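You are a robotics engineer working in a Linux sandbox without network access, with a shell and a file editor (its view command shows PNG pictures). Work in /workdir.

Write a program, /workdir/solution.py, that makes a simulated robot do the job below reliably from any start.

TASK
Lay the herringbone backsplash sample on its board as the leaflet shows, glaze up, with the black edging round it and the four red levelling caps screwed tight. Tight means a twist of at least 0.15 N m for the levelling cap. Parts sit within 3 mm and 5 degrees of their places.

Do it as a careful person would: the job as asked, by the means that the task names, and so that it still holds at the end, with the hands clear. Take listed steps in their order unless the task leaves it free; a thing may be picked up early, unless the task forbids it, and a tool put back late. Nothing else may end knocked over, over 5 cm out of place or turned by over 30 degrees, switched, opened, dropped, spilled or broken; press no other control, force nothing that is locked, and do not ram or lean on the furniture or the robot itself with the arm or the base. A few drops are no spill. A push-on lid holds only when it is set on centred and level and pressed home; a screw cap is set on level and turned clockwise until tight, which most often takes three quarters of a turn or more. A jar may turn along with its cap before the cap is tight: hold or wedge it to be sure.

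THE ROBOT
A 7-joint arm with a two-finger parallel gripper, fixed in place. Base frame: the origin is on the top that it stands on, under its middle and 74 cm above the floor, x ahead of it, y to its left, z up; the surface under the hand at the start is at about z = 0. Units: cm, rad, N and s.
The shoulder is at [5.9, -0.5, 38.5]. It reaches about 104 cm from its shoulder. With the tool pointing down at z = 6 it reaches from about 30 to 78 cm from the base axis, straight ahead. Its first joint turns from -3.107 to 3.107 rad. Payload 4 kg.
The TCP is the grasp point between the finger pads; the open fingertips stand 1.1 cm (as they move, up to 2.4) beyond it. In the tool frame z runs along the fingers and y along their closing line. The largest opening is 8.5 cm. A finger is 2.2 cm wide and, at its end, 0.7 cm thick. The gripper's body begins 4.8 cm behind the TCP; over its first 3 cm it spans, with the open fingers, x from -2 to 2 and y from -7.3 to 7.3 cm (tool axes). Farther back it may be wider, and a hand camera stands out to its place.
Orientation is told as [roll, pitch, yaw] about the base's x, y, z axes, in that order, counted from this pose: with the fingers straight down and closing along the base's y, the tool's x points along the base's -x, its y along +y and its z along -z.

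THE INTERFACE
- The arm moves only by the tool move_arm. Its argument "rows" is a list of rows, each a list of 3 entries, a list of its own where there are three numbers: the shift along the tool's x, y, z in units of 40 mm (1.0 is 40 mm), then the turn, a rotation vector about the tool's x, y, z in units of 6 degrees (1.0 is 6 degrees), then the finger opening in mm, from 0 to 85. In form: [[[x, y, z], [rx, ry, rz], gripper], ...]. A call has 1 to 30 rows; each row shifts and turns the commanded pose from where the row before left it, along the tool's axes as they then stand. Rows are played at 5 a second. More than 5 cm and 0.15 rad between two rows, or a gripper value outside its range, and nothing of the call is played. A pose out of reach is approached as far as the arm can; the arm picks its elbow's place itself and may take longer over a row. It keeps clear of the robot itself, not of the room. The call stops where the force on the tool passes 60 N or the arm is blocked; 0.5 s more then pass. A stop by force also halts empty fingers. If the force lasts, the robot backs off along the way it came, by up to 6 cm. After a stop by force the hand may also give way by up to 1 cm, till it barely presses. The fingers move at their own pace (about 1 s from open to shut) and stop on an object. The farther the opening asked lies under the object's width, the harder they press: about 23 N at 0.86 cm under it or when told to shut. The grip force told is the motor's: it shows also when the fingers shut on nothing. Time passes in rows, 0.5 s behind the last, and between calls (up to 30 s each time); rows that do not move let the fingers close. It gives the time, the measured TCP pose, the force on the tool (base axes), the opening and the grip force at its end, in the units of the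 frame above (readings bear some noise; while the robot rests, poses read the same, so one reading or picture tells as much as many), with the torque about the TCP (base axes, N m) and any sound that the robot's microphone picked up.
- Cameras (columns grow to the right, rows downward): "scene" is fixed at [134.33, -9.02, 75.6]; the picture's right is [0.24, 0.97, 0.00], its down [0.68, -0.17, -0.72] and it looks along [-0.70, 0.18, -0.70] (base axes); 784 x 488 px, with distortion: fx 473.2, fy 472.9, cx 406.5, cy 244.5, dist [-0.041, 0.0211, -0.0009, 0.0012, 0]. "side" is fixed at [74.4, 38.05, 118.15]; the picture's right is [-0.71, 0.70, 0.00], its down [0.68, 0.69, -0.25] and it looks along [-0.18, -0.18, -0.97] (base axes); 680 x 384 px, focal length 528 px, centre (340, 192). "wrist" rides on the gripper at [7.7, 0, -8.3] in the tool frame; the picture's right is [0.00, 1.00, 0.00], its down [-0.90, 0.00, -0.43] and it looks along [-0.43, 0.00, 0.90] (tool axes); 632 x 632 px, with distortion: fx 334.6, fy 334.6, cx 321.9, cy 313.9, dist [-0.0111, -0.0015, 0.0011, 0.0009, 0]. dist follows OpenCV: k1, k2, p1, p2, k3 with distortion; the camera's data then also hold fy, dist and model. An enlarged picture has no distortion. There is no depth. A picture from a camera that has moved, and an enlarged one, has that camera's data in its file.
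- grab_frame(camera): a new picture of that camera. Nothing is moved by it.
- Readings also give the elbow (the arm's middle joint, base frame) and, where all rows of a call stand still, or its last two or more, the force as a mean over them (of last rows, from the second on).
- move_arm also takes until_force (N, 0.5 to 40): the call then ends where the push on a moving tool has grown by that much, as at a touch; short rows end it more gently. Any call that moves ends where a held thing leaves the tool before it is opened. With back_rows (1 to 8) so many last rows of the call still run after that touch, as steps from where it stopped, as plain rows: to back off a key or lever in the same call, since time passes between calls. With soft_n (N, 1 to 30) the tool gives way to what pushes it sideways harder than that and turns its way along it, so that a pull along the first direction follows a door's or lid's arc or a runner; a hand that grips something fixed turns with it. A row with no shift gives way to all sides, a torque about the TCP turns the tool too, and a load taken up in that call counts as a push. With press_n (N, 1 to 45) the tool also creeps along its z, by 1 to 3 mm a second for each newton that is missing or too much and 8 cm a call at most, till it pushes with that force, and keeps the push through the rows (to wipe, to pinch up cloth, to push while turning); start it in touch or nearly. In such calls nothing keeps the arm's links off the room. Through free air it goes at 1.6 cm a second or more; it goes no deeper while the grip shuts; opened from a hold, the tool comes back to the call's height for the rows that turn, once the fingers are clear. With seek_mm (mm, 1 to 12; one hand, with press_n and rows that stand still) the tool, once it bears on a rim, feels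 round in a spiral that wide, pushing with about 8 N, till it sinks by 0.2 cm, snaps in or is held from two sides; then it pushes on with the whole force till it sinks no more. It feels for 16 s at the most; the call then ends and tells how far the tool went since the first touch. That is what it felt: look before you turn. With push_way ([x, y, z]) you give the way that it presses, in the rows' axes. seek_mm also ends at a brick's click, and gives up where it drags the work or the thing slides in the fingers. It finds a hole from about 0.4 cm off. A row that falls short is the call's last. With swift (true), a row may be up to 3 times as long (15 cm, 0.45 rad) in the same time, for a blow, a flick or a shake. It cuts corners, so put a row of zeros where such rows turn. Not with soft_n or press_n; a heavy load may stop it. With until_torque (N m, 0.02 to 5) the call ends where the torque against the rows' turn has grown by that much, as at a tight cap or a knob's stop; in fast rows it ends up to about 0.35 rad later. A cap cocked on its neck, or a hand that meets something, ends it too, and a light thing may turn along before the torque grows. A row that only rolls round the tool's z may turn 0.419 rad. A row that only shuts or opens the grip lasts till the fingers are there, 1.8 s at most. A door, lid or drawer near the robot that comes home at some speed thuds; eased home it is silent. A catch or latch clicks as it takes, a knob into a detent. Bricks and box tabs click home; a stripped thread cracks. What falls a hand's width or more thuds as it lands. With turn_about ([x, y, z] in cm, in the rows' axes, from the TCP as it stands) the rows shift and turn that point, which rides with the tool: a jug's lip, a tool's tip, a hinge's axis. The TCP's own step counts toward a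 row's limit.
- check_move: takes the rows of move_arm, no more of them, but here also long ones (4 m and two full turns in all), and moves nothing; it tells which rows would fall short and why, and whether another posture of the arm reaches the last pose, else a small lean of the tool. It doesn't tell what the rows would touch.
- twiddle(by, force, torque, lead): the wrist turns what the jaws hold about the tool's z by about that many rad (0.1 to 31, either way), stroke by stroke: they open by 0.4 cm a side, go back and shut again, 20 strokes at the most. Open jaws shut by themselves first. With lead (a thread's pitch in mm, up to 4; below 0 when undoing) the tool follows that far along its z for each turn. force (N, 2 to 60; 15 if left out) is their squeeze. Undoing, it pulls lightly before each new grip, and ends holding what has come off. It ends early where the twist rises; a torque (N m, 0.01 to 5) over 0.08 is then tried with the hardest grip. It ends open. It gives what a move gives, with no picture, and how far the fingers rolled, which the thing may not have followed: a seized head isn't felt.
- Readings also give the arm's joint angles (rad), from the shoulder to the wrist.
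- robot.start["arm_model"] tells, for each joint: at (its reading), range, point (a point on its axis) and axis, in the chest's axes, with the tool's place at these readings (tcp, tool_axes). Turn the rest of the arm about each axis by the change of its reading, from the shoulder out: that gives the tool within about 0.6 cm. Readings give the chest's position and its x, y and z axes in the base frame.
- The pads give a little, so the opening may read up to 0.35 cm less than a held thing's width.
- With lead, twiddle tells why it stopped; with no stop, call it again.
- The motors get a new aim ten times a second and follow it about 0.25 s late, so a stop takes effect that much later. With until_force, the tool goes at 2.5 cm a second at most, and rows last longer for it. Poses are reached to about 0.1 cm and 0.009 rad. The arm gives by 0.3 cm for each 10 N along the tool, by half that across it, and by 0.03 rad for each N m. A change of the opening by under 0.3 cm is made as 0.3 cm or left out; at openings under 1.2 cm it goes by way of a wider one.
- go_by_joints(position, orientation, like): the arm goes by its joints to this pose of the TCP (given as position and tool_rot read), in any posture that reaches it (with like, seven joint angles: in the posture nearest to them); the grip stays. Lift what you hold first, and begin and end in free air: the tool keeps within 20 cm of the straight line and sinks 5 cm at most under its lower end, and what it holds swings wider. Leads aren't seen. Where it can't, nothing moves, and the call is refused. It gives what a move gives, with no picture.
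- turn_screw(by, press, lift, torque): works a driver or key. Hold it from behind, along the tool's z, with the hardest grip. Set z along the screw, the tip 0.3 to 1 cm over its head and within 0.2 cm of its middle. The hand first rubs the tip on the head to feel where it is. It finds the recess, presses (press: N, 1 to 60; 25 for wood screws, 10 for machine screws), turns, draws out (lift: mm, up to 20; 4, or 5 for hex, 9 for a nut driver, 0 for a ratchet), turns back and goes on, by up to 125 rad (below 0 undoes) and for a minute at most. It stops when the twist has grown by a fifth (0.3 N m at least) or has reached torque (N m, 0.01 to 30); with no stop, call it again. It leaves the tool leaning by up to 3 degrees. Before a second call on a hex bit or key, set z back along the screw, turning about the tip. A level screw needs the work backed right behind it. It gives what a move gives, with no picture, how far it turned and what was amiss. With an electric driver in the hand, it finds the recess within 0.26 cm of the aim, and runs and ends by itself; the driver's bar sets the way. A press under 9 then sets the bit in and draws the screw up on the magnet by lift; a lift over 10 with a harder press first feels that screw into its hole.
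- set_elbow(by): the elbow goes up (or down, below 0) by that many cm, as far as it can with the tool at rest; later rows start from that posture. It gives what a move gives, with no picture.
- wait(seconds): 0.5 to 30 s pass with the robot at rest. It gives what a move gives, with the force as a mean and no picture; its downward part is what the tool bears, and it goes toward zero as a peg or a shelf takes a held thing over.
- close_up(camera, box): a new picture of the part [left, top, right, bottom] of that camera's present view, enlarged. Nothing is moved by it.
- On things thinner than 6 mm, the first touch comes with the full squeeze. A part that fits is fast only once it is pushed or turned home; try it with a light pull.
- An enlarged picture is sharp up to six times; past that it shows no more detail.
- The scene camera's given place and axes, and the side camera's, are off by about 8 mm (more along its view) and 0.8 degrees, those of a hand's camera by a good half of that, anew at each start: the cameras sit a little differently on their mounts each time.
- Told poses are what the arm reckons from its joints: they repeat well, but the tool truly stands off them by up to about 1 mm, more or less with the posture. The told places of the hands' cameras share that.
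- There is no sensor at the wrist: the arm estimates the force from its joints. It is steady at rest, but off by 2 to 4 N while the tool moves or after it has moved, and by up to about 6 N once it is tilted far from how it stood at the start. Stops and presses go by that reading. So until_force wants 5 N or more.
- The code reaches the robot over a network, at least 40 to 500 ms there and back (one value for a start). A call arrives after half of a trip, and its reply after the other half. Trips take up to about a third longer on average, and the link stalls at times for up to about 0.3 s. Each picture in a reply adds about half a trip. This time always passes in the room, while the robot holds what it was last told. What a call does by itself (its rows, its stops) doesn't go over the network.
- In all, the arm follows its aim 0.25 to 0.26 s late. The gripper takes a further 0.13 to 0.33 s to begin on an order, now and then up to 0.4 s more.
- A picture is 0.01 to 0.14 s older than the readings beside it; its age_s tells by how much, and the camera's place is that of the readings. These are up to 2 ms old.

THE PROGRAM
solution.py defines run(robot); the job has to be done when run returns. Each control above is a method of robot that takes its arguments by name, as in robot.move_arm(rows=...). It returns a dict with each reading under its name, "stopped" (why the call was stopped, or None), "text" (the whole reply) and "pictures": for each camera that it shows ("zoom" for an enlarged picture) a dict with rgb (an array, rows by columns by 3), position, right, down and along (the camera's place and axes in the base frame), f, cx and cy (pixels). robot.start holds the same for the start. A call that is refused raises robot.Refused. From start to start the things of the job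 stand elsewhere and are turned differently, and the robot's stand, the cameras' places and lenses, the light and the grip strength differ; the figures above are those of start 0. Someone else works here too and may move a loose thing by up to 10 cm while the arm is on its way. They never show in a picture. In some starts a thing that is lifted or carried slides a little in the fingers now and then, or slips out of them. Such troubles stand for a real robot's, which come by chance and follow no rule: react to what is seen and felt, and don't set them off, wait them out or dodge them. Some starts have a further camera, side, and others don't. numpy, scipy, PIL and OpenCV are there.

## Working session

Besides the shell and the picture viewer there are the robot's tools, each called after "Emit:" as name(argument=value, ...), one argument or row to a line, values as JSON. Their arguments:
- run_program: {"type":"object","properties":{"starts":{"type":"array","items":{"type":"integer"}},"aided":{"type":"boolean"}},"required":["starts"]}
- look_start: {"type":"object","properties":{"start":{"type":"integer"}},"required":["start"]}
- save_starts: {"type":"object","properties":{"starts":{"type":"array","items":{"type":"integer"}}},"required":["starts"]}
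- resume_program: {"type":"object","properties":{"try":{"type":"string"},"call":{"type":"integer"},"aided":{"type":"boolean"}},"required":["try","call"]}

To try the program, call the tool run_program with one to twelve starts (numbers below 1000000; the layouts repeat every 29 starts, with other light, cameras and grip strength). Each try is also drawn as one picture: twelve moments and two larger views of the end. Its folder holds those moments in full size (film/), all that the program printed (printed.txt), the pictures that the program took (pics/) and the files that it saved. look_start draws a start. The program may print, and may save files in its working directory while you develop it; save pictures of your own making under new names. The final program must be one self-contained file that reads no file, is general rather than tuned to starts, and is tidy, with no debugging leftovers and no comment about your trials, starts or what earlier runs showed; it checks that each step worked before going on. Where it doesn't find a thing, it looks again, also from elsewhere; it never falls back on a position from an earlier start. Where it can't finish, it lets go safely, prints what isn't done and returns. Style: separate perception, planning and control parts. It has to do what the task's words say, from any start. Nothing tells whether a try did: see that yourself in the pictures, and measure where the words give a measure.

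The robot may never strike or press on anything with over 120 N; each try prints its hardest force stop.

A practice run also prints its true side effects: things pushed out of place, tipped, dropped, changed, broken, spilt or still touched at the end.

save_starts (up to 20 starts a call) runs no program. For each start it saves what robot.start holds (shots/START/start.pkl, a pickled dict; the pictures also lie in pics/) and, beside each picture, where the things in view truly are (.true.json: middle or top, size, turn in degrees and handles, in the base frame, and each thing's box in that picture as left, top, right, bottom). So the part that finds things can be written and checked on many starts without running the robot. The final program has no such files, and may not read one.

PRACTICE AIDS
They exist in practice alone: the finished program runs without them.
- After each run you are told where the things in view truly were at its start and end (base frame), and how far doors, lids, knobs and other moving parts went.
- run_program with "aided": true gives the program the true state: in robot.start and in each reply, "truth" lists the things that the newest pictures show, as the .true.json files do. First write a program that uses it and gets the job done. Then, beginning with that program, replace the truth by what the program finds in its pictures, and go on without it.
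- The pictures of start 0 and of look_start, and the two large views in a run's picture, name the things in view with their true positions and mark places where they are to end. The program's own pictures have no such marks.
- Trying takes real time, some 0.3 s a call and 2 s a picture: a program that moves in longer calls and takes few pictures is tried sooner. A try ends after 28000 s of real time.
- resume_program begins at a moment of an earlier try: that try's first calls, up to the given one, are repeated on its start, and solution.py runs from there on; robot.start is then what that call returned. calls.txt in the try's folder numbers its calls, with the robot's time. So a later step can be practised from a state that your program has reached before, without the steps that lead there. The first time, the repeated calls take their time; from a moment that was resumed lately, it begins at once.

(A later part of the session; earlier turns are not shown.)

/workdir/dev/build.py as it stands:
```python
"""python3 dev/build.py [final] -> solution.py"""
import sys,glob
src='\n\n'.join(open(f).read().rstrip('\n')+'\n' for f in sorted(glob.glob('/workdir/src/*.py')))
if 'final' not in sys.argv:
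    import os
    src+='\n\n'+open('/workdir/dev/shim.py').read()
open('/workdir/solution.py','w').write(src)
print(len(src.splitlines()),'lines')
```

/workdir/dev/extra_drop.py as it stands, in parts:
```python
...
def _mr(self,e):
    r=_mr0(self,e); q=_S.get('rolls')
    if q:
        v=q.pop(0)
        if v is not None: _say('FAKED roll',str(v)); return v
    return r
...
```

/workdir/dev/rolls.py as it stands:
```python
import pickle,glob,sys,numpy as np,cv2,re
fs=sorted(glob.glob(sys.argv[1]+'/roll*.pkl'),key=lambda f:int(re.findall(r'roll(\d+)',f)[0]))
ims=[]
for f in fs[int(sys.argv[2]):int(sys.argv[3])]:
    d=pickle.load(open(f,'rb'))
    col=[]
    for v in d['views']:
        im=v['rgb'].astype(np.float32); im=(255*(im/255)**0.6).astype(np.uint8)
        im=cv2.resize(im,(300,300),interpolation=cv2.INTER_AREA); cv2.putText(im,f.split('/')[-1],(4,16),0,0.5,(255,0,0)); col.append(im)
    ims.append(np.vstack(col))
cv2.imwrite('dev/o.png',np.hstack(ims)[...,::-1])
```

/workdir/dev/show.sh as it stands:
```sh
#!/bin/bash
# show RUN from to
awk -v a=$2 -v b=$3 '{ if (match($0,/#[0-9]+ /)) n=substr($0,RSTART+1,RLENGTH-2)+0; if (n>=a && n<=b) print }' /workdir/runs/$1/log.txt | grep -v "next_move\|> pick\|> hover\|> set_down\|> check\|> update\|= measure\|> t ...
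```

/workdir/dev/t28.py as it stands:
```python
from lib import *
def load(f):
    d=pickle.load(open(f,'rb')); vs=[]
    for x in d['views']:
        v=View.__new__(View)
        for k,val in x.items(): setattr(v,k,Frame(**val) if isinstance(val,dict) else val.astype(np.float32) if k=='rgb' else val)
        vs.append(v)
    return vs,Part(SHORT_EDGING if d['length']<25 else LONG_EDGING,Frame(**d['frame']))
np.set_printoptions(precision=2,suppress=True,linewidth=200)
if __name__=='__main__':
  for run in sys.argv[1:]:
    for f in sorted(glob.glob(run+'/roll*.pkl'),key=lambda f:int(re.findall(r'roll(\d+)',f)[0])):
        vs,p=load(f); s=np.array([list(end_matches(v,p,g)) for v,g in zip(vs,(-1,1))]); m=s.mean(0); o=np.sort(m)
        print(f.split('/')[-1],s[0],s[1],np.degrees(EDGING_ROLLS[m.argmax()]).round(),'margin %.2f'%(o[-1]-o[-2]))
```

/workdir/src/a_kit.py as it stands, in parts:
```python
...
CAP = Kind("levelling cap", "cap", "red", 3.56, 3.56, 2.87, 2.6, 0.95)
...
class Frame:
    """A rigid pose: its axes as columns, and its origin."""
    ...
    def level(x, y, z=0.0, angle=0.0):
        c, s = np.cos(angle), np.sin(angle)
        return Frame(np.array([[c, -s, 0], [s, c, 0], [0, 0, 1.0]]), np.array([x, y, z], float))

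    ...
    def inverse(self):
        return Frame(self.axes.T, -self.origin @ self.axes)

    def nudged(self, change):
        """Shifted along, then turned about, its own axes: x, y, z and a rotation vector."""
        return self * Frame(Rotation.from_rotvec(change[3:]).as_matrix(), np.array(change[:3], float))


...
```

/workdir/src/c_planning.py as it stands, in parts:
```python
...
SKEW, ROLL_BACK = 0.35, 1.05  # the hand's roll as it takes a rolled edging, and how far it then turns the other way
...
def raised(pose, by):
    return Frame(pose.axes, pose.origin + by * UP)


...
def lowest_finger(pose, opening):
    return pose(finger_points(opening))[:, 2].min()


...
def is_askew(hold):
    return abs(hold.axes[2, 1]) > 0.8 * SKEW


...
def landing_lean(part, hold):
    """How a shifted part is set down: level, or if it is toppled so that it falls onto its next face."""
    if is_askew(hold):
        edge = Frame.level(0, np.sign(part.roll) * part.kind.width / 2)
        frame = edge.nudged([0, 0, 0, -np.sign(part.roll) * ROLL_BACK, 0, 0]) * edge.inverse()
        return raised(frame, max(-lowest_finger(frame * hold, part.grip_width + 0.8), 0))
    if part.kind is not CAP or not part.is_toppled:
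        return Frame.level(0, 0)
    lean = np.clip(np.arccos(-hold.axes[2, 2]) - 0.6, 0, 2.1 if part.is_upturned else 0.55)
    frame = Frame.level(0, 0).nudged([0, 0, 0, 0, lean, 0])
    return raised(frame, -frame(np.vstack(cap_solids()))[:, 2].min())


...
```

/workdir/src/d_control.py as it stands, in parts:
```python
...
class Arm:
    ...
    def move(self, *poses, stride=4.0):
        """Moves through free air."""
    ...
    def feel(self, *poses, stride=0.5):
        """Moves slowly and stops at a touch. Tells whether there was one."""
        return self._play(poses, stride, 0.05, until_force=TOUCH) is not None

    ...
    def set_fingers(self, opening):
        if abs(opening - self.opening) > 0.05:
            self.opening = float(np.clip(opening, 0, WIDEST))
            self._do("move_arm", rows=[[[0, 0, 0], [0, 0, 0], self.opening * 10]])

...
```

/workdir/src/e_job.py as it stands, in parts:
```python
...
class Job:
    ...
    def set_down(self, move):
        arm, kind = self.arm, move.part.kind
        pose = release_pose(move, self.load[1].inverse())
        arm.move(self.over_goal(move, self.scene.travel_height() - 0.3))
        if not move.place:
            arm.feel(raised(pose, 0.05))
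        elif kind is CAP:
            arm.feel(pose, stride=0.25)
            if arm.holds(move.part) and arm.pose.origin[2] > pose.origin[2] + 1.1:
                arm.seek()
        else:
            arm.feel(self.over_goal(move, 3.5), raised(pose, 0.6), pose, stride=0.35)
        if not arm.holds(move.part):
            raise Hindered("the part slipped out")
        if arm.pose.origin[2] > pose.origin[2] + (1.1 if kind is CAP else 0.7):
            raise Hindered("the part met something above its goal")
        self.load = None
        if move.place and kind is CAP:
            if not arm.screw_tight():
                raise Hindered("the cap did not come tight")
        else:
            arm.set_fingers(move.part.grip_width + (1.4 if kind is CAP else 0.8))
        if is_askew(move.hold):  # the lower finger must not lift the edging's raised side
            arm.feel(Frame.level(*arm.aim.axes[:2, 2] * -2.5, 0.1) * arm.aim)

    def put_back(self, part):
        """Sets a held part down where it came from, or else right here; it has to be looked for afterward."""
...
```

```bash
cd /workdir && grep -E "measure_roll ->|FAKED|left the tool|^ *!|next_move|find_stray" runs/026_start2917/log.txt | grep -v "^ *>" | cut -c1-170|head -70; ls runs/026_start2917/snap*; python3 - <<'EOF'
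import cv2,glob,numpy as np
fs=sorted(glob.glob('/workdir/runs/026_start2917/snap*.png'))
fs=fs[10:20]
ims=[]
for f in fs[2:]:
    im=cv2.imread(f); im=(255*(im/255)**0.6).astype(np.uint8)
    im=cv2.resize(im[0:632,172:472],None,fx=0.75,fy=0.75,interpolation=cv2.INTER_AREA); cv2.putText(im,f[-7:-4],(4,16),0,0.5,(255,0,0)); ims.append(im)
cv2.imwrite('/workdir/dev/o.png',np.hstack(ims))
EOF
```

```text
  = find_stray  -> (34.85 33.10 0.05|51.5) 
  = measure_roll -> -2.094 
 = next_move  -> SHIFT short edging(34.85 33.10 0.00|51.5)* hold<0.00 0.83 3.05 h0.00 p-0.00 r-0.35> o3.1 -> (31.12 34.88 0.84|51.5 lean1.050) c54.6 
  = find_stray  -> (31.39 34.76 0.04|51.7 lean0.004) 
  = measure_roll -> -1.571 
 = next_move  -> SHIFT short edging(31.38 34.76 0.00|51.7)* hold<0.00 0.83 3.05 h0.00 p-0.00 r-0.35> o3.1 -> (31.66 34.54 0.84|51.7 lean1.050) c50.0 
  = find_stray  -> (31.45 34.71 0.03|51.8 lean0.004) 
  = measure_roll -> -1.571 
 = next_move  -> SHIFT short edging(31.45 34.71 0.00|51.8)* hold<0.00 0.83 3.05 h0.00 p-0.00 r-0.35> o3.1 -> (31.72 34.49 0.84|51.8 lean1.050) c50.1 
  = find_stray  -> (31.58 34.70 0.06|51.8 lean0.002) 
  = measure_roll -> -1.571 
! lay short edging at (-14.4, 0.2) on the board: no part was found for it
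runs/026_start2917/snap035.png
runs/026_start2917/snap036.png
runs/026_start2917/snap037.png
runs/026_start2917/snap038.png
runs/026_start2917/snap039.png
runs/026_start2917/snap040.png
runs/026_start2917/snap041.png
runs/026_start2917/snap042.png
runs/026_start2917/snap043.png
runs/026_start2917/snap044.png
runs/026_start2917/snap062.png
runs/026_start2917/snap063.png
runs/026_start2917/snap064.png
runs/026_start2917/snap065.png
runs/026_start2917/snap066.png
runs/026_start2917/snap067.png
runs/026_start2917/snap068.png
runs/026_start2917/snap069.png
runs/026_start2917/snap070.png
runs/026_start2917/snap071.png
runs/026_start2917/snap089.png
runs/026_start2917/snap090.png
runs/026_start2917/snap091.png
runs/026_start2917/snap092.png
runs/026_start2917/snap093.png
runs/026_start2917/snap094.png
runs/026_start2917/snap095.png
runs/026_start2917/snap096.png
runs/026_start2917/snap097.png
runs/026_start2917/snap098.png
```

View /workdir/dev/o.png

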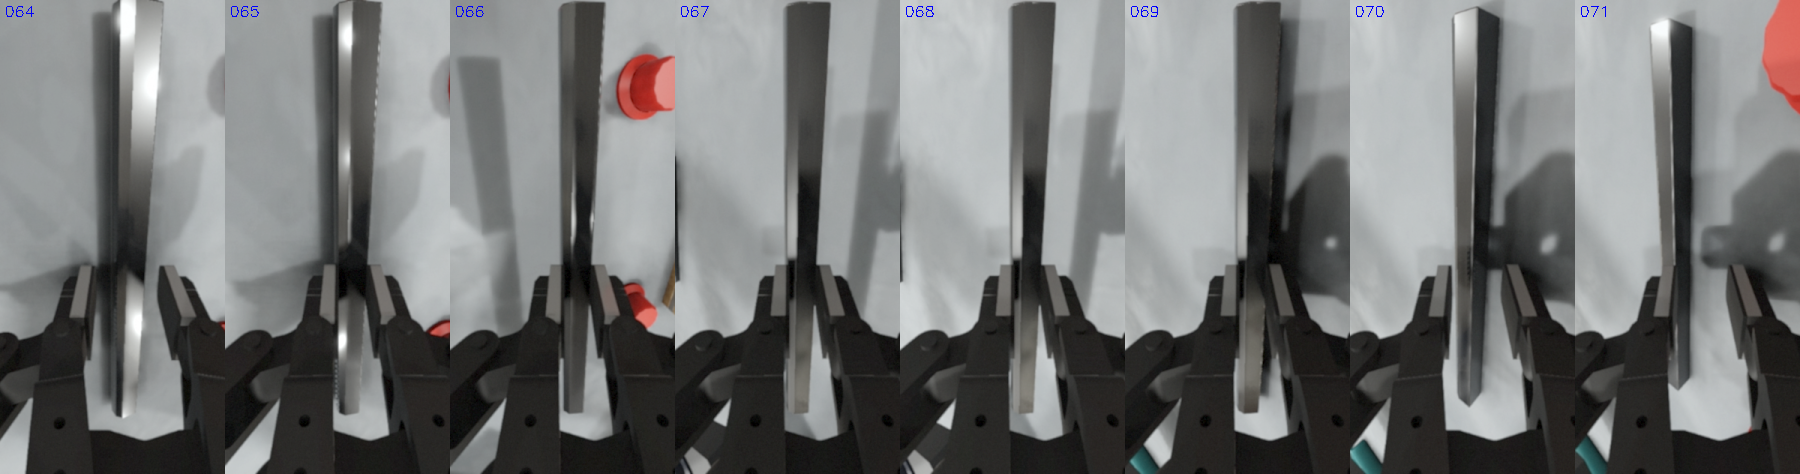

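```bash
cd /workdir && python3 - <<'EOF'
import cv2,glob,numpy as np
ims=[]
for n in (64,65,66,67,69,70):
    im=cv2.imread('/workdir/runs/026_start2917/snap%03d.png'%n); im=(255*(im/255)**0.5).astype(np.uint8)
    a=cv2.resize(im[0:60,295:395],None,fx=3,fy=3,interpolation=cv2.INTER_CUBIC)
    b=cv2.resize(im[340:570,285:385],None,fx=3,fy=3,interpolation=cv2.INTER_CUBIC)
    im=np.vstack([a,b]); cv2.putText(im,str(n),(4,16),0,0.5,(255,0,0)); ims.append(im)
cv2.imwrite('/workdir/dev/o.png',np.hstack(ims))
EOF
bash dev/show.sh 026_start2917 62 72
```

```text
 #62 move_ t902 <30.70 35.33 8.26 h0.91 p-0.01 r-0.35> F[-0.1, -1.1, 0.1] M-0.08 w8.52 q3 0.15 q7 -0.64 
 #63 move_ t904 <30.73 35.35 8.25 h0.90 p-0.01 r-0.35> F[-0.3, -1.1, 0.0] M-0.06 w3.09 q3 0.15 q7 -0.64 
 #64 move_ t908 <30.73 35.33 3.07 h0.90 p-0.01 r-0.35> F[-0.3, -1.6, -0.5] M0.09 w3.09 q3 0.17 q7 -0.68 
 #65 move_ t911 <30.68 35.38 3.29 h0.90 p-0.01 r-0.35> F[-1.3, -1.4, 3.2] M-0.04 w1.44 q3 0.17 q7 -0.68 
 #66 move_ t914 <30.72 35.31 8.21 h0.90 p-0.01 r-0.35> F[-2.0, -1.5, -1.7] M-0.17 w1.35 q3 0.15 q7 -0.64 
 #67 move_ t917 <33.46 33.21 8.02 h0.90 p-0.00 r0.71> F[0.4, -0.3, -0.6] M-0.01 w1.35 q3 -0.76 q7 0.35 
 #68 move_ t919 <33.40 33.21 7.69 h0.91 p-0.00 r0.70> F[0.2, -0.8, -0.3] M0.06 w1.35 q3 -0.76 q7 0.35 
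 #69 move_ t923 <33.38 33.22 3.10 h0.91 p-0.00 r0.70> F[-0.7, -0.2, 0.3] M0.07 w1.35 q3 -0.72 q7 0.38 
 #70 move_ t925 <33.38 33.21 3.08 h0.91 p-0.00 r0.70> F[-0.7, -0.2, 0.9] M-0.01 w2.49 q3 -0.72 q7 0.38 
 #71 move_ t928 <34.63 32.18 3.19 h0.90 p-0.00 r0.70> F[-0.3, 0.7, 0.7] M-0.02 w2.49 q3 -0.72 q7 0.40 
 > trace short edging(31.66 34.54 0.84|51.7 lean1.050)* <34.67 32.16 3.22 h0.90 p-0.00 r0.70>
 #72 move_ t930 <34.63 32.23 8.24 h0.90 p-0.00 r0.70> F[-0.2, 1.2, 0.7] M0.03 w2.49 q3 -0.77 q7 0.36 
```

View /workdir/dev/o.png

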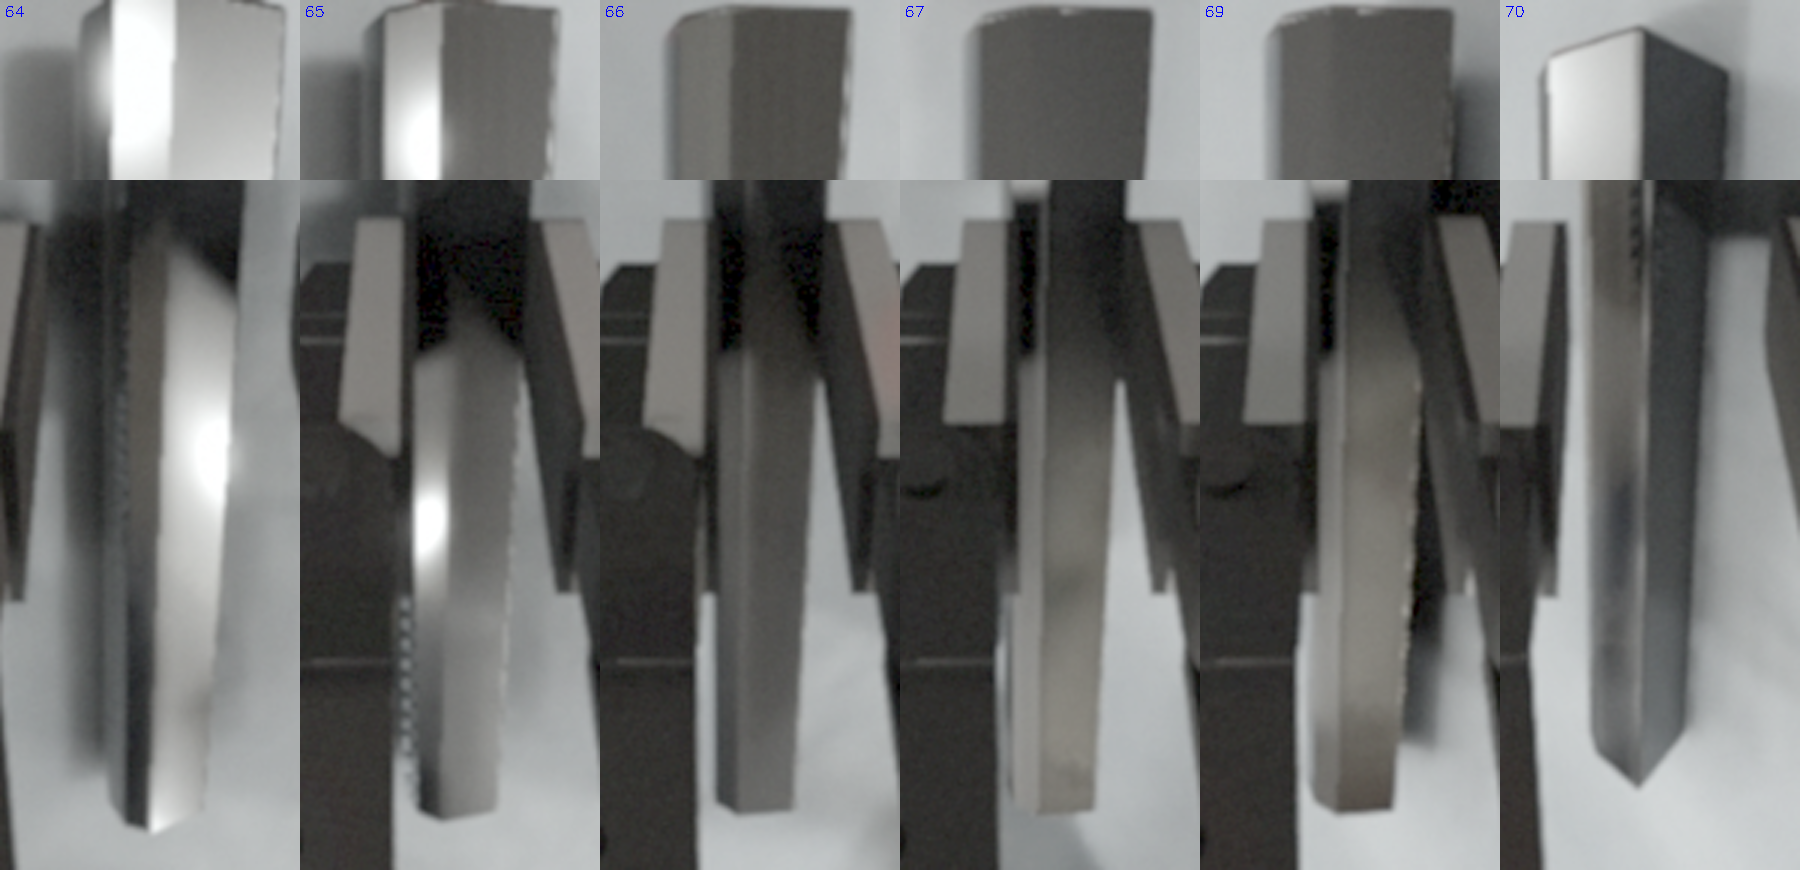

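```bash
cd /workdir && python3 - <<'EOF'
import cv2,glob,numpy as np
ims=[]
for n in (91,92,94,96,97,98):
    im=cv2.imread('/workdir/runs/026_start2917/snap%03d.png'%n); im=(255*(im/255)**0.5).astype(np.uint8)
    a=cv2.resize(im[0:60,295:395],None,fx=3,fy=3,interpolation=cv2.INTER_CUBIC)
    b=cv2.resize(im[340:570,285:385],None,fx=3,fy=3,interpolation=cv2.INTER_CUBIC)
    im=np.vstack([a,b]); cv2.putText(im,str(n),(4,16),0,0.5,(255,0,0)); ims.append(im)
cv2.imwrite('/workdir/dev/o.png',np.hstack(ims))
EOF
bash dev/show.sh 026_start2917 89 99; python3 -c "import mujoco" 2>&1 | tail -1
```

```text
 #89 move_ t960 <30.74 35.27 8.16 h0.90 p-0.01 r-0.35> F[-0.3, -1.8, -0.4] M0.06 w8.52 q3 0.15 q7 -0.64 
 #90 move_ t963 <30.74 35.27 8.16 h0.90 p-0.01 r-0.35> F[-0.8, -1.6, -0.4] M0.03 w3.09 q3 0.15 q7 -0.65 
 #91 move_ t966 <30.77 35.22 3.01 h0.90 p-0.01 r-0.35> F[-0.4, -1.5, 0.6] M0.09 w3.09 q3 0.18 q7 -0.69 
 #92 move_ t969 <30.76 35.23 3.03 h0.90 p-0.00 r-0.35> F[-0.6, -1.3, 0.6] M-0.07 w1.65 q3 0.18 q7 -0.69 
 #93 move_ t972 <30.73 35.21 8.17 h0.90 p-0.01 r-0.35> F[-1.0, -1.3, -1.5] M-0.19 w1.65 q3 0.15 q7 -0.64 
 #94 move_ t975 <33.48 33.15 7.97 h0.90 p-0.00 r0.70> F[-0.8, -0.2, -0.8] M-0.02 w1.65 q3 -0.76 q7 0.34 
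 #95 move_ t977 <33.43 33.14 7.63 h0.90 p-0.00 r0.70> F[-0.4, -0.4, -0.6] M0.02 w1.65 q3 -0.77 q7 0.33 
 #96 move_ t981 <33.40 33.15 3.00 h0.90 p-0.00 r0.70> F[-1.1, 0.8, 0.6] M0.24 w1.65 q3 -0.73 q7 0.36 
 #97 move_ t983 <33.41 33.15 3.05 h0.90 p-0.00 r0.70> F[-1.0, 0.8, 1.4] M0.24 w2.52 q3 -0.73 q7 0.36 
 #98 move_ t986 <34.66 32.17 3.16 h0.90 p-0.00 r0.70> F[0.1, 1.0, 0.7] M0.18 w2.52 q3 -0.73 q7 0.38 
 > trace short edging(31.72 34.49 0.84|51.8 lean1.050)* <34.74 32.12 3.22 h0.90 p-0.00 r0.70>
 #99 move_ t988 <34.66 32.16 8.19 h0.90 p-0.00 r0.70> F[0.0, 1.2, 0.0] M0.06 w2.52 q3 -0.77 q7 0.35 
```

View /workdir/dev/o.png

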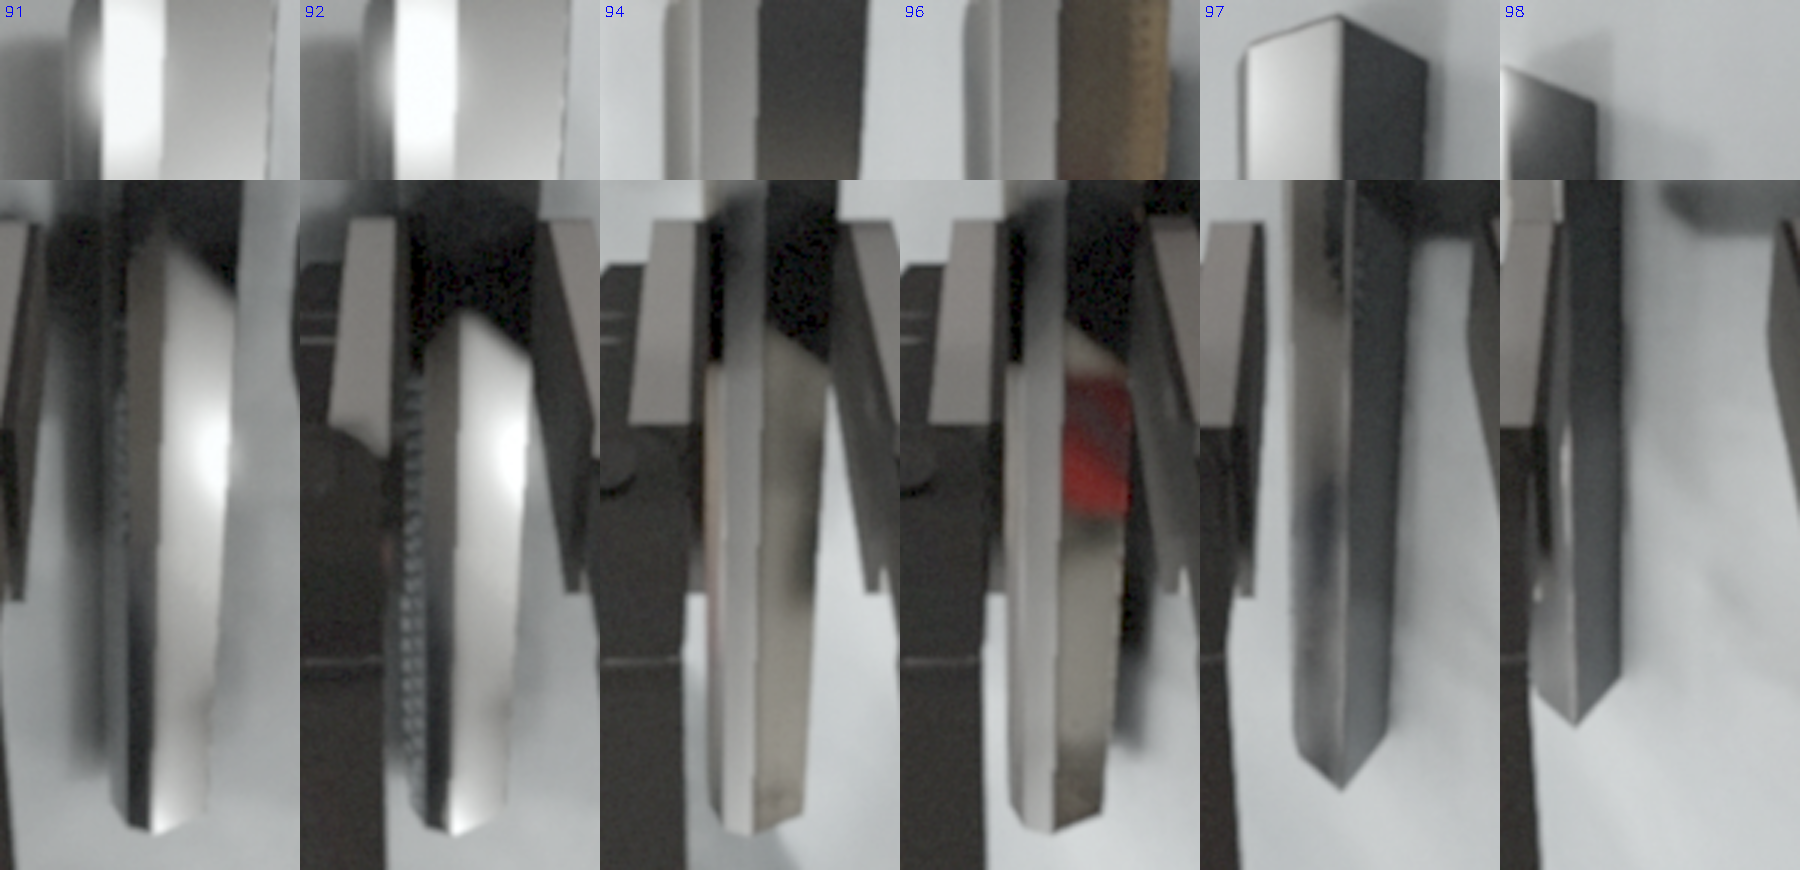

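```bash
cd /workdir && python3 - <<'EOF'
def sub(path,old,new):
    s=open(path).read(); assert s.count(old)==1,(path,old,s.count(old)); open(path,'w').write(s.replace(old,new))
sub('src/c_planning.py','''        frame = edge.nudged([0, 0, 0, -np.sign(part.roll) * ROLL_BACK, 0, 0]) * edge.inverse()
        return raised(frame, max(-lowest_finger(frame * hold, part.grip_width + 0.8), 0))
''','''        return edge.nudged([0, 0, 0, -np.sign(part.roll) * ROLL_BACK, 0, 0]) * edge.inverse()
''')
sub('src/e_job.py','''            arm.feel(raised(pose, 0.05))
''','''            arm.feel(raised(pose, 0.5), raised(pose, -0.1 if is_askew(move.hold) else 0.05), stride=0.35)
''')
sub('src/e_job.py','''        else:
            arm.set_fingers(move.part.grip_width + (1.4 if kind is CAP else 0.8))
        if is_askew(move.hold):  # the lower finger must not lift the edging's raised side
            arm.feel(Frame.level(*arm.aim.axes[:2, 2] * -2.5, 0.1) * arm.aim)
''','''        elif is_askew(move.hold):  # the lower finger draws back from under the edging's raised side
            arm.set_fingers(arm.width + 0.5)
            arm.move(Frame.level(*arm.aim.axes[:2, 2] * -2.5, 0.3) * arm.aim, stride=0.4)
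        else:
            arm.set_fingers(move.part.grip_width + (1.4 if kind is CAP else 0.8))
''')
EOF
echo '{"base":"023_start2917","laid":13,"upto":15,"strays":[[34.85,33.1,51.6]],"faults":{},"snap":1,"attempts":11}' > dev/scenario.json; python3 dev/build.py
```

```text
2404 lines
```

Emit:
resume_program(
  try="023_start2917",
  call=385,
)

```text
start 2917: the program ran to its end; ended at 1100 s after 188 calls; force stops 0; side effects: none; picture: runs/027_start2917/film.png
truly, at the start (base frame, cm): tile sample board middle [54.9, 17.4, 2.1], turned 135.0 degrees; white half tile middle [47.3, 42.0, 0.5], turned 139.0 degrees; white tile middle [82.7, 10.0, 0.5], turned 81.0 degrees; white tile middle [89.8, -0.2, 0.5], turned 157.0 degrees; white tile middle [75.4, 1.9, 0.5], turned 137.0 degrees; white tile middle [90.1, -17.9, 0.5], turned 128.0 degrees; white half tile middle [38.8, 30.9, 0.5], turned -42.0 degrees; green tile middle [69.7, -2.6, 0.5], turned 138.0 degrees; green half tile middle [58.9, 37.4, 0.5], turned -122.0 degrees; green tile middle [75.2, -15.1, 0.5], turned 144.0 degrees; green tile middle [62.3, -8.2, 0.5], turned 138.0 degrees; green half tile middle [21.9, 22.6, 0.5], turned 94.0 degrees; green tile middle [64.6, -23.6, 0.5], turned -145.0 degrees; short black edging middle [27.2, 39.4, 0.8], turned 141.0 degrees; short black edging middle [6.8, 45.9, 0.8], turned -56.0 degrees; long black edging middle [21.2, 45.0, 0.8], turned 140.0 degrees
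truly, at the end (base frame, cm): tile sample board middle [54.9, 17.4, 2.1], turned 135.0 degrees; white half tile middle [61.4, 23.8, 2.1], turned 135.0 degrees; white tile middle [55.6, 25.6, 2.1], turned 45.0 degrees; white tile middle [55.6, 10.4, 2.1], turned -135.0 degrees; white tile middle [63.2, 10.4, 2.1], turned -135.0 degrees; white tile middle [48.0, 25.7, 2.1], turned -135.0 degrees; white half tile middle [49.9, 12.3, 2.1], turned -47.0 degrees; green tile middle [59.5, 18.0, 2.1], turned 135.0 degrees; green half tile middle [53.7, 31.4, 2.1], turned -135.0 degrees; green tile middle [67.1, 18.0, 2.1], turned 134.0 degrees; green tile middle [44.1, 18.0, 2.1], turned 135.0 degrees; green half tile middle [57.5, 4.6, 2.1], turned 135.0 degrees; green tile middle [51.8, 18.0, 2.1], turned 135.0 degrees; short black edging middle [65.7, 7.7, 2.4], turned 135.0 degrees; short black edging middle [45.2, 28.1, 2.4], turned -45.0 degrees; long black edging middle [47.3, 9.7, 2.4], turned 45.0 degrees
Not done: levelling cap at (-8.1, 5.4) on the board
Not done: levelling cap at (8.1, 5.4) on the board
Not done: levelling cap at (-8.1, -5.4) on the board
Not done: levelling cap at (8.1, -5.4) on the board
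```

```bash
cd /workdir && grep -E "measure_roll ->|FAKED|left the tool|^ *!|next_move|find_stray|touch ->" runs/027_start2917/log.txt | grep -v "^ *>" | cut -c1-170|head -70; awk '/> carry  SHIFT/,/> trace/' runs/027_start2917/log.txt | grep "#" | sed 's/  */ /g' | cut -c1-130
```

```text
  = find_stray  -> (34.86 33.13 0.05|51.5 lean0.007) 
  = measure_roll -> -2.094 
 = next_move  -> SHIFT short edging(34.86 33.13 0.00|51.5)* hold<0.00 0.83 3.05 h0.00 p-0.00 r-0.35> o3.1 -> (31.14 34.91 0.61|51.5 lean1.050) c54.6 
  = find_stray  -> (31.44 34.65 0.04|51.7 lean0.003) 
  = measure_roll -> -1.571 
 = next_move  -> SHIFT short edging(31.44 34.65 0.00|51.7)* hold<0.00 0.83 3.05 h0.00 p-0.00 r-0.35> o3.1 -> (31.72 34.43 0.61|51.7 lean1.050) c50.1 
   #68 move_ t920 <33.46 33.02 7.56 h0.90 p0.00 r0.70> F[-0.9, -0.4, 1.4] M0.17 w0.21 q3 -0.82 q7 0.26 stopped in row 1: the held thing left the tool; the commanded pose 
  ! set_down a move was stopped: stopped in row 1: the held thing left the tool; the commanded pose is now the measured one
 ! carry a move was stopped: stopped in row 1: the held thing left the tool; the commanded pose is now the measured one
  = find_stray  -> (30.43 35.35 -0.06|51.4 lean0.008) 
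  = measure_roll -> 1.571 
 = next_move  -> SHIFT short edging(30.43 35.36 0.00|51.4)* hold<0.00 -0.83 3.05 h0.00 p-0.00 r0.35> o3.1 -> (30.16 35.57 0.61|51.4 lean1.050) c50.1 
  = find_stray  -> (29.43 36.53 0.09|50.9 lean0.059) 
  = measure_roll -> 0.000 
 = next_move  -> LAY short edging(29.23 36.20 -0.00|51.3) hold<0.00 0.00 2.77 h0.00 p-0.00 r0.00> o2.8 -> (65.54 7.48 1.60|44.8) c0.7 
   = touch -> -0.033 
   = touch -> -0.053 
 = next_move  -> LAY short edging(6.79 45.77 -0.00|34.3) hold<0.00 0.00 2.77 h0.00 p-0.00 r0.00> o2.8 -> (45.31 27.83 1.60|44.8) c1.5 
 = next_move  -> LAY short edging(6.80 45.75 0.00|34.0) hold<0.00 0.00 2.77 h0.00 p-0.00 r0.00> o2.8 -> (45.31 27.83 1.60|44.8) c1.5 
   = touch -> -0.033 
   = touch -> -0.033 
 #35 move_ t842 <34.22 33.62 8.21 h0.90 p-0.00 r-0.35> F[0.0, -1.2, -0.2] M-0.03 w8.52 q3 -0.01 q7 -0.77 
 #36 move_ t845 <34.20 33.62 8.20 h0.90 p-0.00 r-0.35> F[0.1, -1.2, -0.3] M-0.05 w3.09 q3 -0.01 q7 -0.77 
 #37 move_ t849 <34.21 33.65 3.06 h0.90 p-0.00 r-0.35> F[-1.6, 0.0, 0.9] M-0.17 w3.09 q3 0.05 q7 -0.84 
 #38 move_ t851 <34.20 33.62 3.04 h0.90 p-0.00 r-0.35> F[-1.7, -0.2, 0.8] M-0.13 w1.44 q3 0.05 q7 -0.84 
 #39 move_ t854 <34.19 33.53 8.14 h0.90 p0.00 r-0.35> F[-0.5, -1.2, -1.4] M-0.06 w1.44 q3 -0.02 q7 -0.79 
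 #40 move_ t857 <32.88 33.53 7.94 h0.90 p-0.01 r0.70> F[0.0, -0.2, 0.1] M-0.07 w1.44 q3 -0.87 q7 0.18 
 #41 move_ t859 <32.94 33.50 7.58 h0.90 p-0.00 r0.70> F[0.1, -0.3, 0.4] M0.10 w1.44 q3 -0.86 q7 0.18 
 #42 move_ t864 <32.89 33.50 2.85 h0.90 p-0.00 r0.70> F[-0.8, 0.9, 4.7] M0.29 w1.41 q3 -0.81 q7 0.22 
 #43 move_ t866 <32.90 33.47 2.80 h0.90 p-0.00 r0.70> F[-1.0, 0.2, 4.5] M0.24 w1.92 q3 -0.81 q7 0.22 
 #44 move_ t869 <34.17 32.48 3.02 h0.90 p-0.00 r0.70> F[-1.2, 1.0, 1.4] M0.14 w1.92 q3 -0.82 q7 0.24 
 #62 move_ t903 <30.76 35.18 8.16 h0.90 p-0.00 r-0.35> F[-0.2, -1.4, -0.4] M-0.06 w8.52 q3 0.06 q7 -0.75 
 #63 move_ t906 <30.77 35.16 8.14 h0.90 p-0.00 r-0.35> F[-0.1, -1.1, -0.1] M-0.09 w3.12 q3 0.06 q7 -0.76 
 #64 move_ t910 <30.77 35.17 3.03 h0.90 p-0.00 r-0.35> F[-1.0, -1.0, -0.1] M-0.08 w3.12 q3 0.10 q7 -0.81 
 #65 move_ t912 <30.77 35.19 3.04 h0.90 p0.00 r-0.35> F[-0.7, -0.8, 0.6] M-0.16 w1.65 q3 0.10 q7 -0.81 
 #66 move_ t915 <30.80 35.21 8.13 h0.90 p-0.00 r-0.35> F[-0.7, -1.4, -2.2] M-0.16 w1.65 q3 0.06 q7 -0.75 
 #67 move_ t918 <33.50 33.00 7.91 h0.90 p0.00 r0.70> F[-0.8, -0.3, 0.1] M-0.01 w1.65 q3 -0.83 q7 0.26 
 #68 move_ t920 <33.46 33.02 7.56 h0.90 p0.00 r0.70> F[-0.9, -0.4, 1.4] M0.17 w0.21 q3 -0.82 q7 0.26 stopped in row 1: the held th
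 #69 move_ t922 <33.47 33.02 7.57 h0.90 p0.00 r0.70> F[-0.9, -0.2, 1.5] M0.18 w2.52 q3 -0.82 q7 0.26 
 #87 move_ t956 <31.09 34.82 8.09 h0.90 p0.00 r0.35> F[-0.4, 0.3, 0.6] M0.11 w8.52 q3 -0.62 q7 -0.11 
 #88 move_ t958 <31.08 34.83 8.11 h0.90 p0.00 r0.35> F[-0.4, 0.4, 0.5] M0.11 w3.09 q3 -0.62 q7 -0.11 
 #89 move_ t962 <31.06 34.92 2.93 h0.90 p0.00 r0.35> F[-0.7, -0.4, 1.2] M0.11 w3.09 q3 -0.55 q7 -0.10 
 #90 move_ t965 <31.06 34.92 2.96 h0.90 p0.00 r0.35> F[-0.8, -0.1, 1.7] M0.06 w1.65 q3 -0.55 q7 -0.10 
 #91 move_ t968 <31.01 34.85 8.13 h0.90 p0.00 r0.35> F[0.5, -0.4, -1.3] M-0.09 w1.65 q3 -0.62 q7 -0.10 
 #92 move_ t971 <28.47 36.97 7.97 h0.90 p0.00 r-0.70> F[0.1, -1.1, -0.8] M-0.17 w1.65 q3 0.19 q7 -0.97 
 #93 move_ t973 <28.42 37.02 7.64 h0.90 p-0.00 r-0.69> F[-0.4, -1.1, -0.5] M0.02 w1.65 q3 0.18 q7 -0.97 
 #94 move_ t977 <28.39 37.02 2.78 h0.90 p-0.00 r-0.69> F[-0.7, -1.0, -1.5] M0.05 w1.65 q3 0.19 q7 -1.01 
 #95 move_ t980 <28.41 36.99 2.83 h0.90 p-0.00 r-0.69> F[-0.2, -1.9, 0.6] M-0.03 w2.13 q3 0.19 q7 -1.01 
 #96 move_ t982 <27.06 38.03 3.07 h0.90 p0.00 r-0.69> F[-0.6, -1.8, -0.5] M0.03 w2.13 q3 0.18 q7 -1.02 
```

```bash
cd /workdir && sed -i 's/-0.1 if is_askew(move.hold) else 0.05/-0.25 if is_askew(move.hold) else 0.05/' src/e_job.py && sed -i "s/if v is not None: _say('FAKED roll',str(v)); return v/if v is not None: _say('FAKED roll',str(v)); return -r if v=='flip' else v/" dev/extra_drop.py && cp dev/extra_drop.py dev/extra.py; echo '{"base":"023_start2914","laid":13,"upto":15,"strays":[[28.02,44.07,40.7]],"faults":{},"rolls":["flip"]}' > dev/scenario.json; python3 dev/build.py
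```

```text
2404 lines
```

Emit:
resume_program(
  try="023_start2914",
  call=335,
)

```text
start 2914: the program ran to its end; ended at 956 s after 200 calls; force stops 0; side effects: none; picture: runs/028_start2914/film.png
truly, at the start (base frame, cm): tile sample board middle [52.3, 17.8, 2.1], turned 132.0 degrees; white half tile middle [62.6, 33.4, 0.5], turned -140.0 degrees; white tile middle [85.3, 8.1, 0.5], turned -47.0 degrees; white tile middle [97.2, -5.2, 0.5], turned -144.0 degrees; white tile middle [77.5, 4.3, 0.5], turned 148.0 degrees; white tile middle [75.6, -28.0, 0.5], turned 122.0 degrees; white half tile middle [41.7, 38.9, 0.5], turned -176.0 degrees; green tile middle [62.2, -18.4, 0.5], turned 154.0 degrees; green half tile middle [34.7, 31.5, 0.5], turned 125.0 degrees; green tile middle [89.7, -21.0, 0.5], turned 52.0 degrees; green tile middle [66.5, -0.6, 0.5], turned 46.0 degrees; green half tile middle [30.4, 25.9, 0.5], turned 141.0 degrees; green tile middle [74.0, -11.0, 0.5], turned 93.0 degrees; short black edging middle [29.0, 43.0, 0.8], turned 130.0 degrees; short black edging middle [21.6, 49.1, 0.8], turned 125.0 degrees; long black edging middle [18.7, 60.8, 0.8], turned 133.0 degrees
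truly, at the end (base frame, cm): tile sample board middle [52.3, 17.8, 2.1], turned 132.0 degrees; white half tile middle [59.0, 23.9, 2.1], turned -138.0 degrees; white tile middle [52.7, 10.9, 2.1], turned 43.0 degrees; white tile middle [45.7, 26.4, 2.1], turned -137.0 degrees; white tile middle [60.3, 10.5, 2.1], turned -138.0 degrees; white tile middle [53.4, 26.0, 2.1], turned -138.0 degrees; white half tile middle [47.0, 13.0, 2.1], turned -139.0 degrees; green tile middle [64.5, 17.9, 2.1], turned 132.0 degrees; green half tile middle [51.7, 31.9, 2.1], turned 133.0 degrees; green tile middle [41.6, 19.0, 2.1], turned -47.0 degrees; green tile middle [56.9, 18.3, 2.1], turned -48.0 degrees; green half tile middle [54.3, 5.1, 2.1], turned 132.0 degrees; green tile middle [49.3, 18.6, 2.1], turned 133.0 degrees; short black edging middle [28.2, 44.0, 0.7], turned -50.0 degrees; short black edging middle [21.6, 49.4, 0.8], turned 126.0 degrees; long black edging middle [44.4, 10.6, 2.4], turned 42.0 degrees
Stopped: short edging at (-14.4, 0.2) on the board: the part did not lie between the fingers as it should
Not done: short edging at (-14.4, 0.2) on the board
Not done: short edging at (14.4, 0.2) on the board
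Not done: levelling cap at (-8.1, 5.4) on the board
Not done: levelling cap at (8.1, 5.4) on the board
Not done: levelling cap at (-8.1, -5.4) on the board
Not done: levelling cap at (8.1, -5.4) on the board
```

```bash
cd /workdir && grep -E "measure_roll ->|FAKED|left the tool|^ *!|next_move|find_stray|touch ->|^    [a-z]" runs/028_start2914/log.txt | grep -v "^ *>" | cut -c1-170|head -70; cd dev; python3 t28.py ../runs/028_start2914; cd ..; python3 dev/rolls.py runs/028_start2914 0 6
```

```text
    levelling cap(53.32 42.28 -0.00|0.0) 6.00
    levelling cap(48.41 49.46 -0.00|0.0) 5.00
    levelling cap(43.15 55.03 -0.00|0.0) 5.00
    levelling cap(14.56 21.06 -0.00|0.0) 4.00
    short edging(21.52 49.17 -0.00|35.1) 2.90
    short edging(28.04 44.08 -0.00|40.5) 2.65
  = find_stray  -> (27.99 44.04 -0.11|40.8 lean0.014) 
  = measure_roll -> -1.571 
  FAKED roll flip
 = next_move  -> SHIFT short edging(28.00 44.04 0.00|40.8)* hold<0.00 -0.83 3.05 h0.00 p-0.00 r0.35> o3.1 -> (27.77 44.31 0.61|40.8 lean1.050) c50.3 
   #41 move_ t676 <28.53 43.37 5.08 h0.72 p-0.00 r0.35> F[1.1, 1.2, -0.5] M-0.05 w0.19 q3 -0.06 q7 0.54 stopped in row 3: the held thing left the tool; the commanded pose
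  ! hover a move was stopped: stopped in row 3: the held thing left the tool; the commanded pose is now the measured one
 ! carry a move was stopped: stopped in row 3: the held thing left the tool; the commanded pose is now the measured one
  = find_stray  -> (27.81 44.37 0.32|41.3 lean0.018) 
  = measure_roll -> -2.094 
 = next_move  -> SHIFT short edging(27.80 44.36 0.00|41.3)* hold<0.00 0.83 3.05 h0.00 p-0.00 r-0.35> o3.1 -> (28.04 44.10 0.61|41.3 lean1.050) c50.3 
  = find_stray  -> (28.80 44.65 1.19|40.6 lean0.052) 
 = next_move  -> SHIFT short edging(28.83 44.67 0.00|40.6)* hold<0.00 0.00 2.77 h0.00 p-0.00 r0.00> o3.1 -> (28.83 44.67 0.00|40.6) c50.3 
  = find_stray  -> (22.10 49.59 0.79|34.8 lean0.052) 
 = next_move  -> SHIFT short edging(22.10 49.59 0.79|34.8 lean0.052)* hold<0.00 0.00 2.77 h0.00 p-0.00 r0.00> o3.1 -> (18.10 53.59 0.00|34.8) c56.2 
  ! pick the part did not lie between the fingers as it should
 ! carry the part did not lie between the fingers as it should
  = find_stray  -> (22.29 49.84 0.79|34.9 lean0.068) 
 = next_move  -> SHIFT short edging(22.29 49.84 0.79|34.9 lean0.068)* hold<0.00 0.00 2.77 h0.00 p-0.00 r0.00> o3.1 -> (18.29 53.84 0.00|34.9) c58.8 
  ! pick the part did not lie between the fingers as it should
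 ! carry the part did not lie between the fingers as it should
  = find_stray  -> (21.86 49.93 0.88|34.8 lean0.017) 
 = next_move  -> SHIFT short edging(21.86 49.93 0.88|34.8 lean0.017)* hold<1.00 0.00 3.17 h0.00 p-0.00 r0.00> o3.1 -> (17.86 53.93 0.00|34.8) c65.8 
  ! pick the part did not lie between the fingers as it should
 ! carry the part did not lie between the fingers as it should
  = find_stray  -> (21.98 50.09 1.09|34.7 lean0.027) 
 = next_move  -> SHIFT short edging(21.98 50.09 1.09|34.7 lean0.027)* hold<0.00 0.00 2.97 h0.00 p-0.00 r0.00> o3.1 -> (17.98 54.09 0.00|34.7) c63.8 
  ! pick the part did not lie between the fingers as it should
 ! carry the part did not lie between the fingers as it should
  = find_stray  -> (21.96 50.07 0.99|34.6 lean0.037) 
 = next_move  -> SHIFT short edging(21.96 50.07 0.99|34.6 lean0.037)* hold<-1.00 -0.19 3.07 h0.00 p-0.00 r0.08> o3.1 -> (19.96 58.07 0.00|34.6) c170.5 
  ! pick the part did not lie between the fingers as it should
 ! carry the part did not lie between the fingers as it should
  = find_stray  -> (21.97 50.05 1.02|34.6 lean0.033) 
 = next_move  -> SHIFT short edging(21.97 50.05 1.02|34.6 lean0.033)* hold<-2.10 -0.19 3.07 h0.00 p-0.00 r0.08> o3.1 -> (19.97 58.05 0.00|34.6) c171.3 
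  ! pick the part did not lie between the fingers as it should
 ! carry the part did not lie between the fingers as it should
  = find_stray  -> (21.93 50.03 0.96|34.6 lean0.031) 
 = next_move  -> SHIFT short edging(21.93 50.03 0.96|34.6 lean0.031)* hold<-0.87 0.00 3.15 h0.00 p-0.10 r0.00> o3.1 -> (19.93 58.03 0.00|34.6) c172.5 
  ! pick the part did not lie between the fingers as it should
 ! carry the part did not lie between the fingers as it should
  = find_stray  -> (22.02 50.13 1.08|34.5 lean0.048) 
 = next_move  -> SHIFT short edging(22.02 50.13 1.08|34.5 lean0.048)* hold<-2.10 -0.19 2.87 h0.00 p-0.00 r0.08> o3.1 -> (18.02 56.13 0.00|34.5) c167.5 
  ! pick the part did not lie between the fingers as it should
 ! carry the part did not lie between the fingers as it should
  = find_stray  -> (21.89 49.99 0.91|34.7 lean0.027) 
 = next_move  -> SHIFT short edging(21.89 49.99 0.91|34.7 lean0.027)* hold<2.10 0.19 3.07 h-0.00 p-0.00 r-0.08> o3.1 -> (19.89 57.99 0.00|34.7) c171.4 
  ! pick the part did not lie between the fingers as it should
 ! carry the part did not lie between the fingers as it should
! lay short edging at (-14.4, 0.2) on the board: the part did not lie between the fingers as it should
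roll36.pkl [0.53 0.41 0.71 0.16 0.25 0.3  0.24] [0.43 0.4  0.79 0.21 0.4  0.47 0.34] -90.0 margin 0.27
roll57.pkl [0.32 0.31 0.36 0.32 0.76 0.25 0.24] [0.29 0.23 0.41 0.25 0.79 0.34 0.25] -120.0 margin 0.39
roll82.pkl [0.27 0.28 0.29 0.17 0.18 0.21 0.22] [0.23 0.19 0.26 0.19 0.19 0.17 0.18] -90.0 margin 0.03
```

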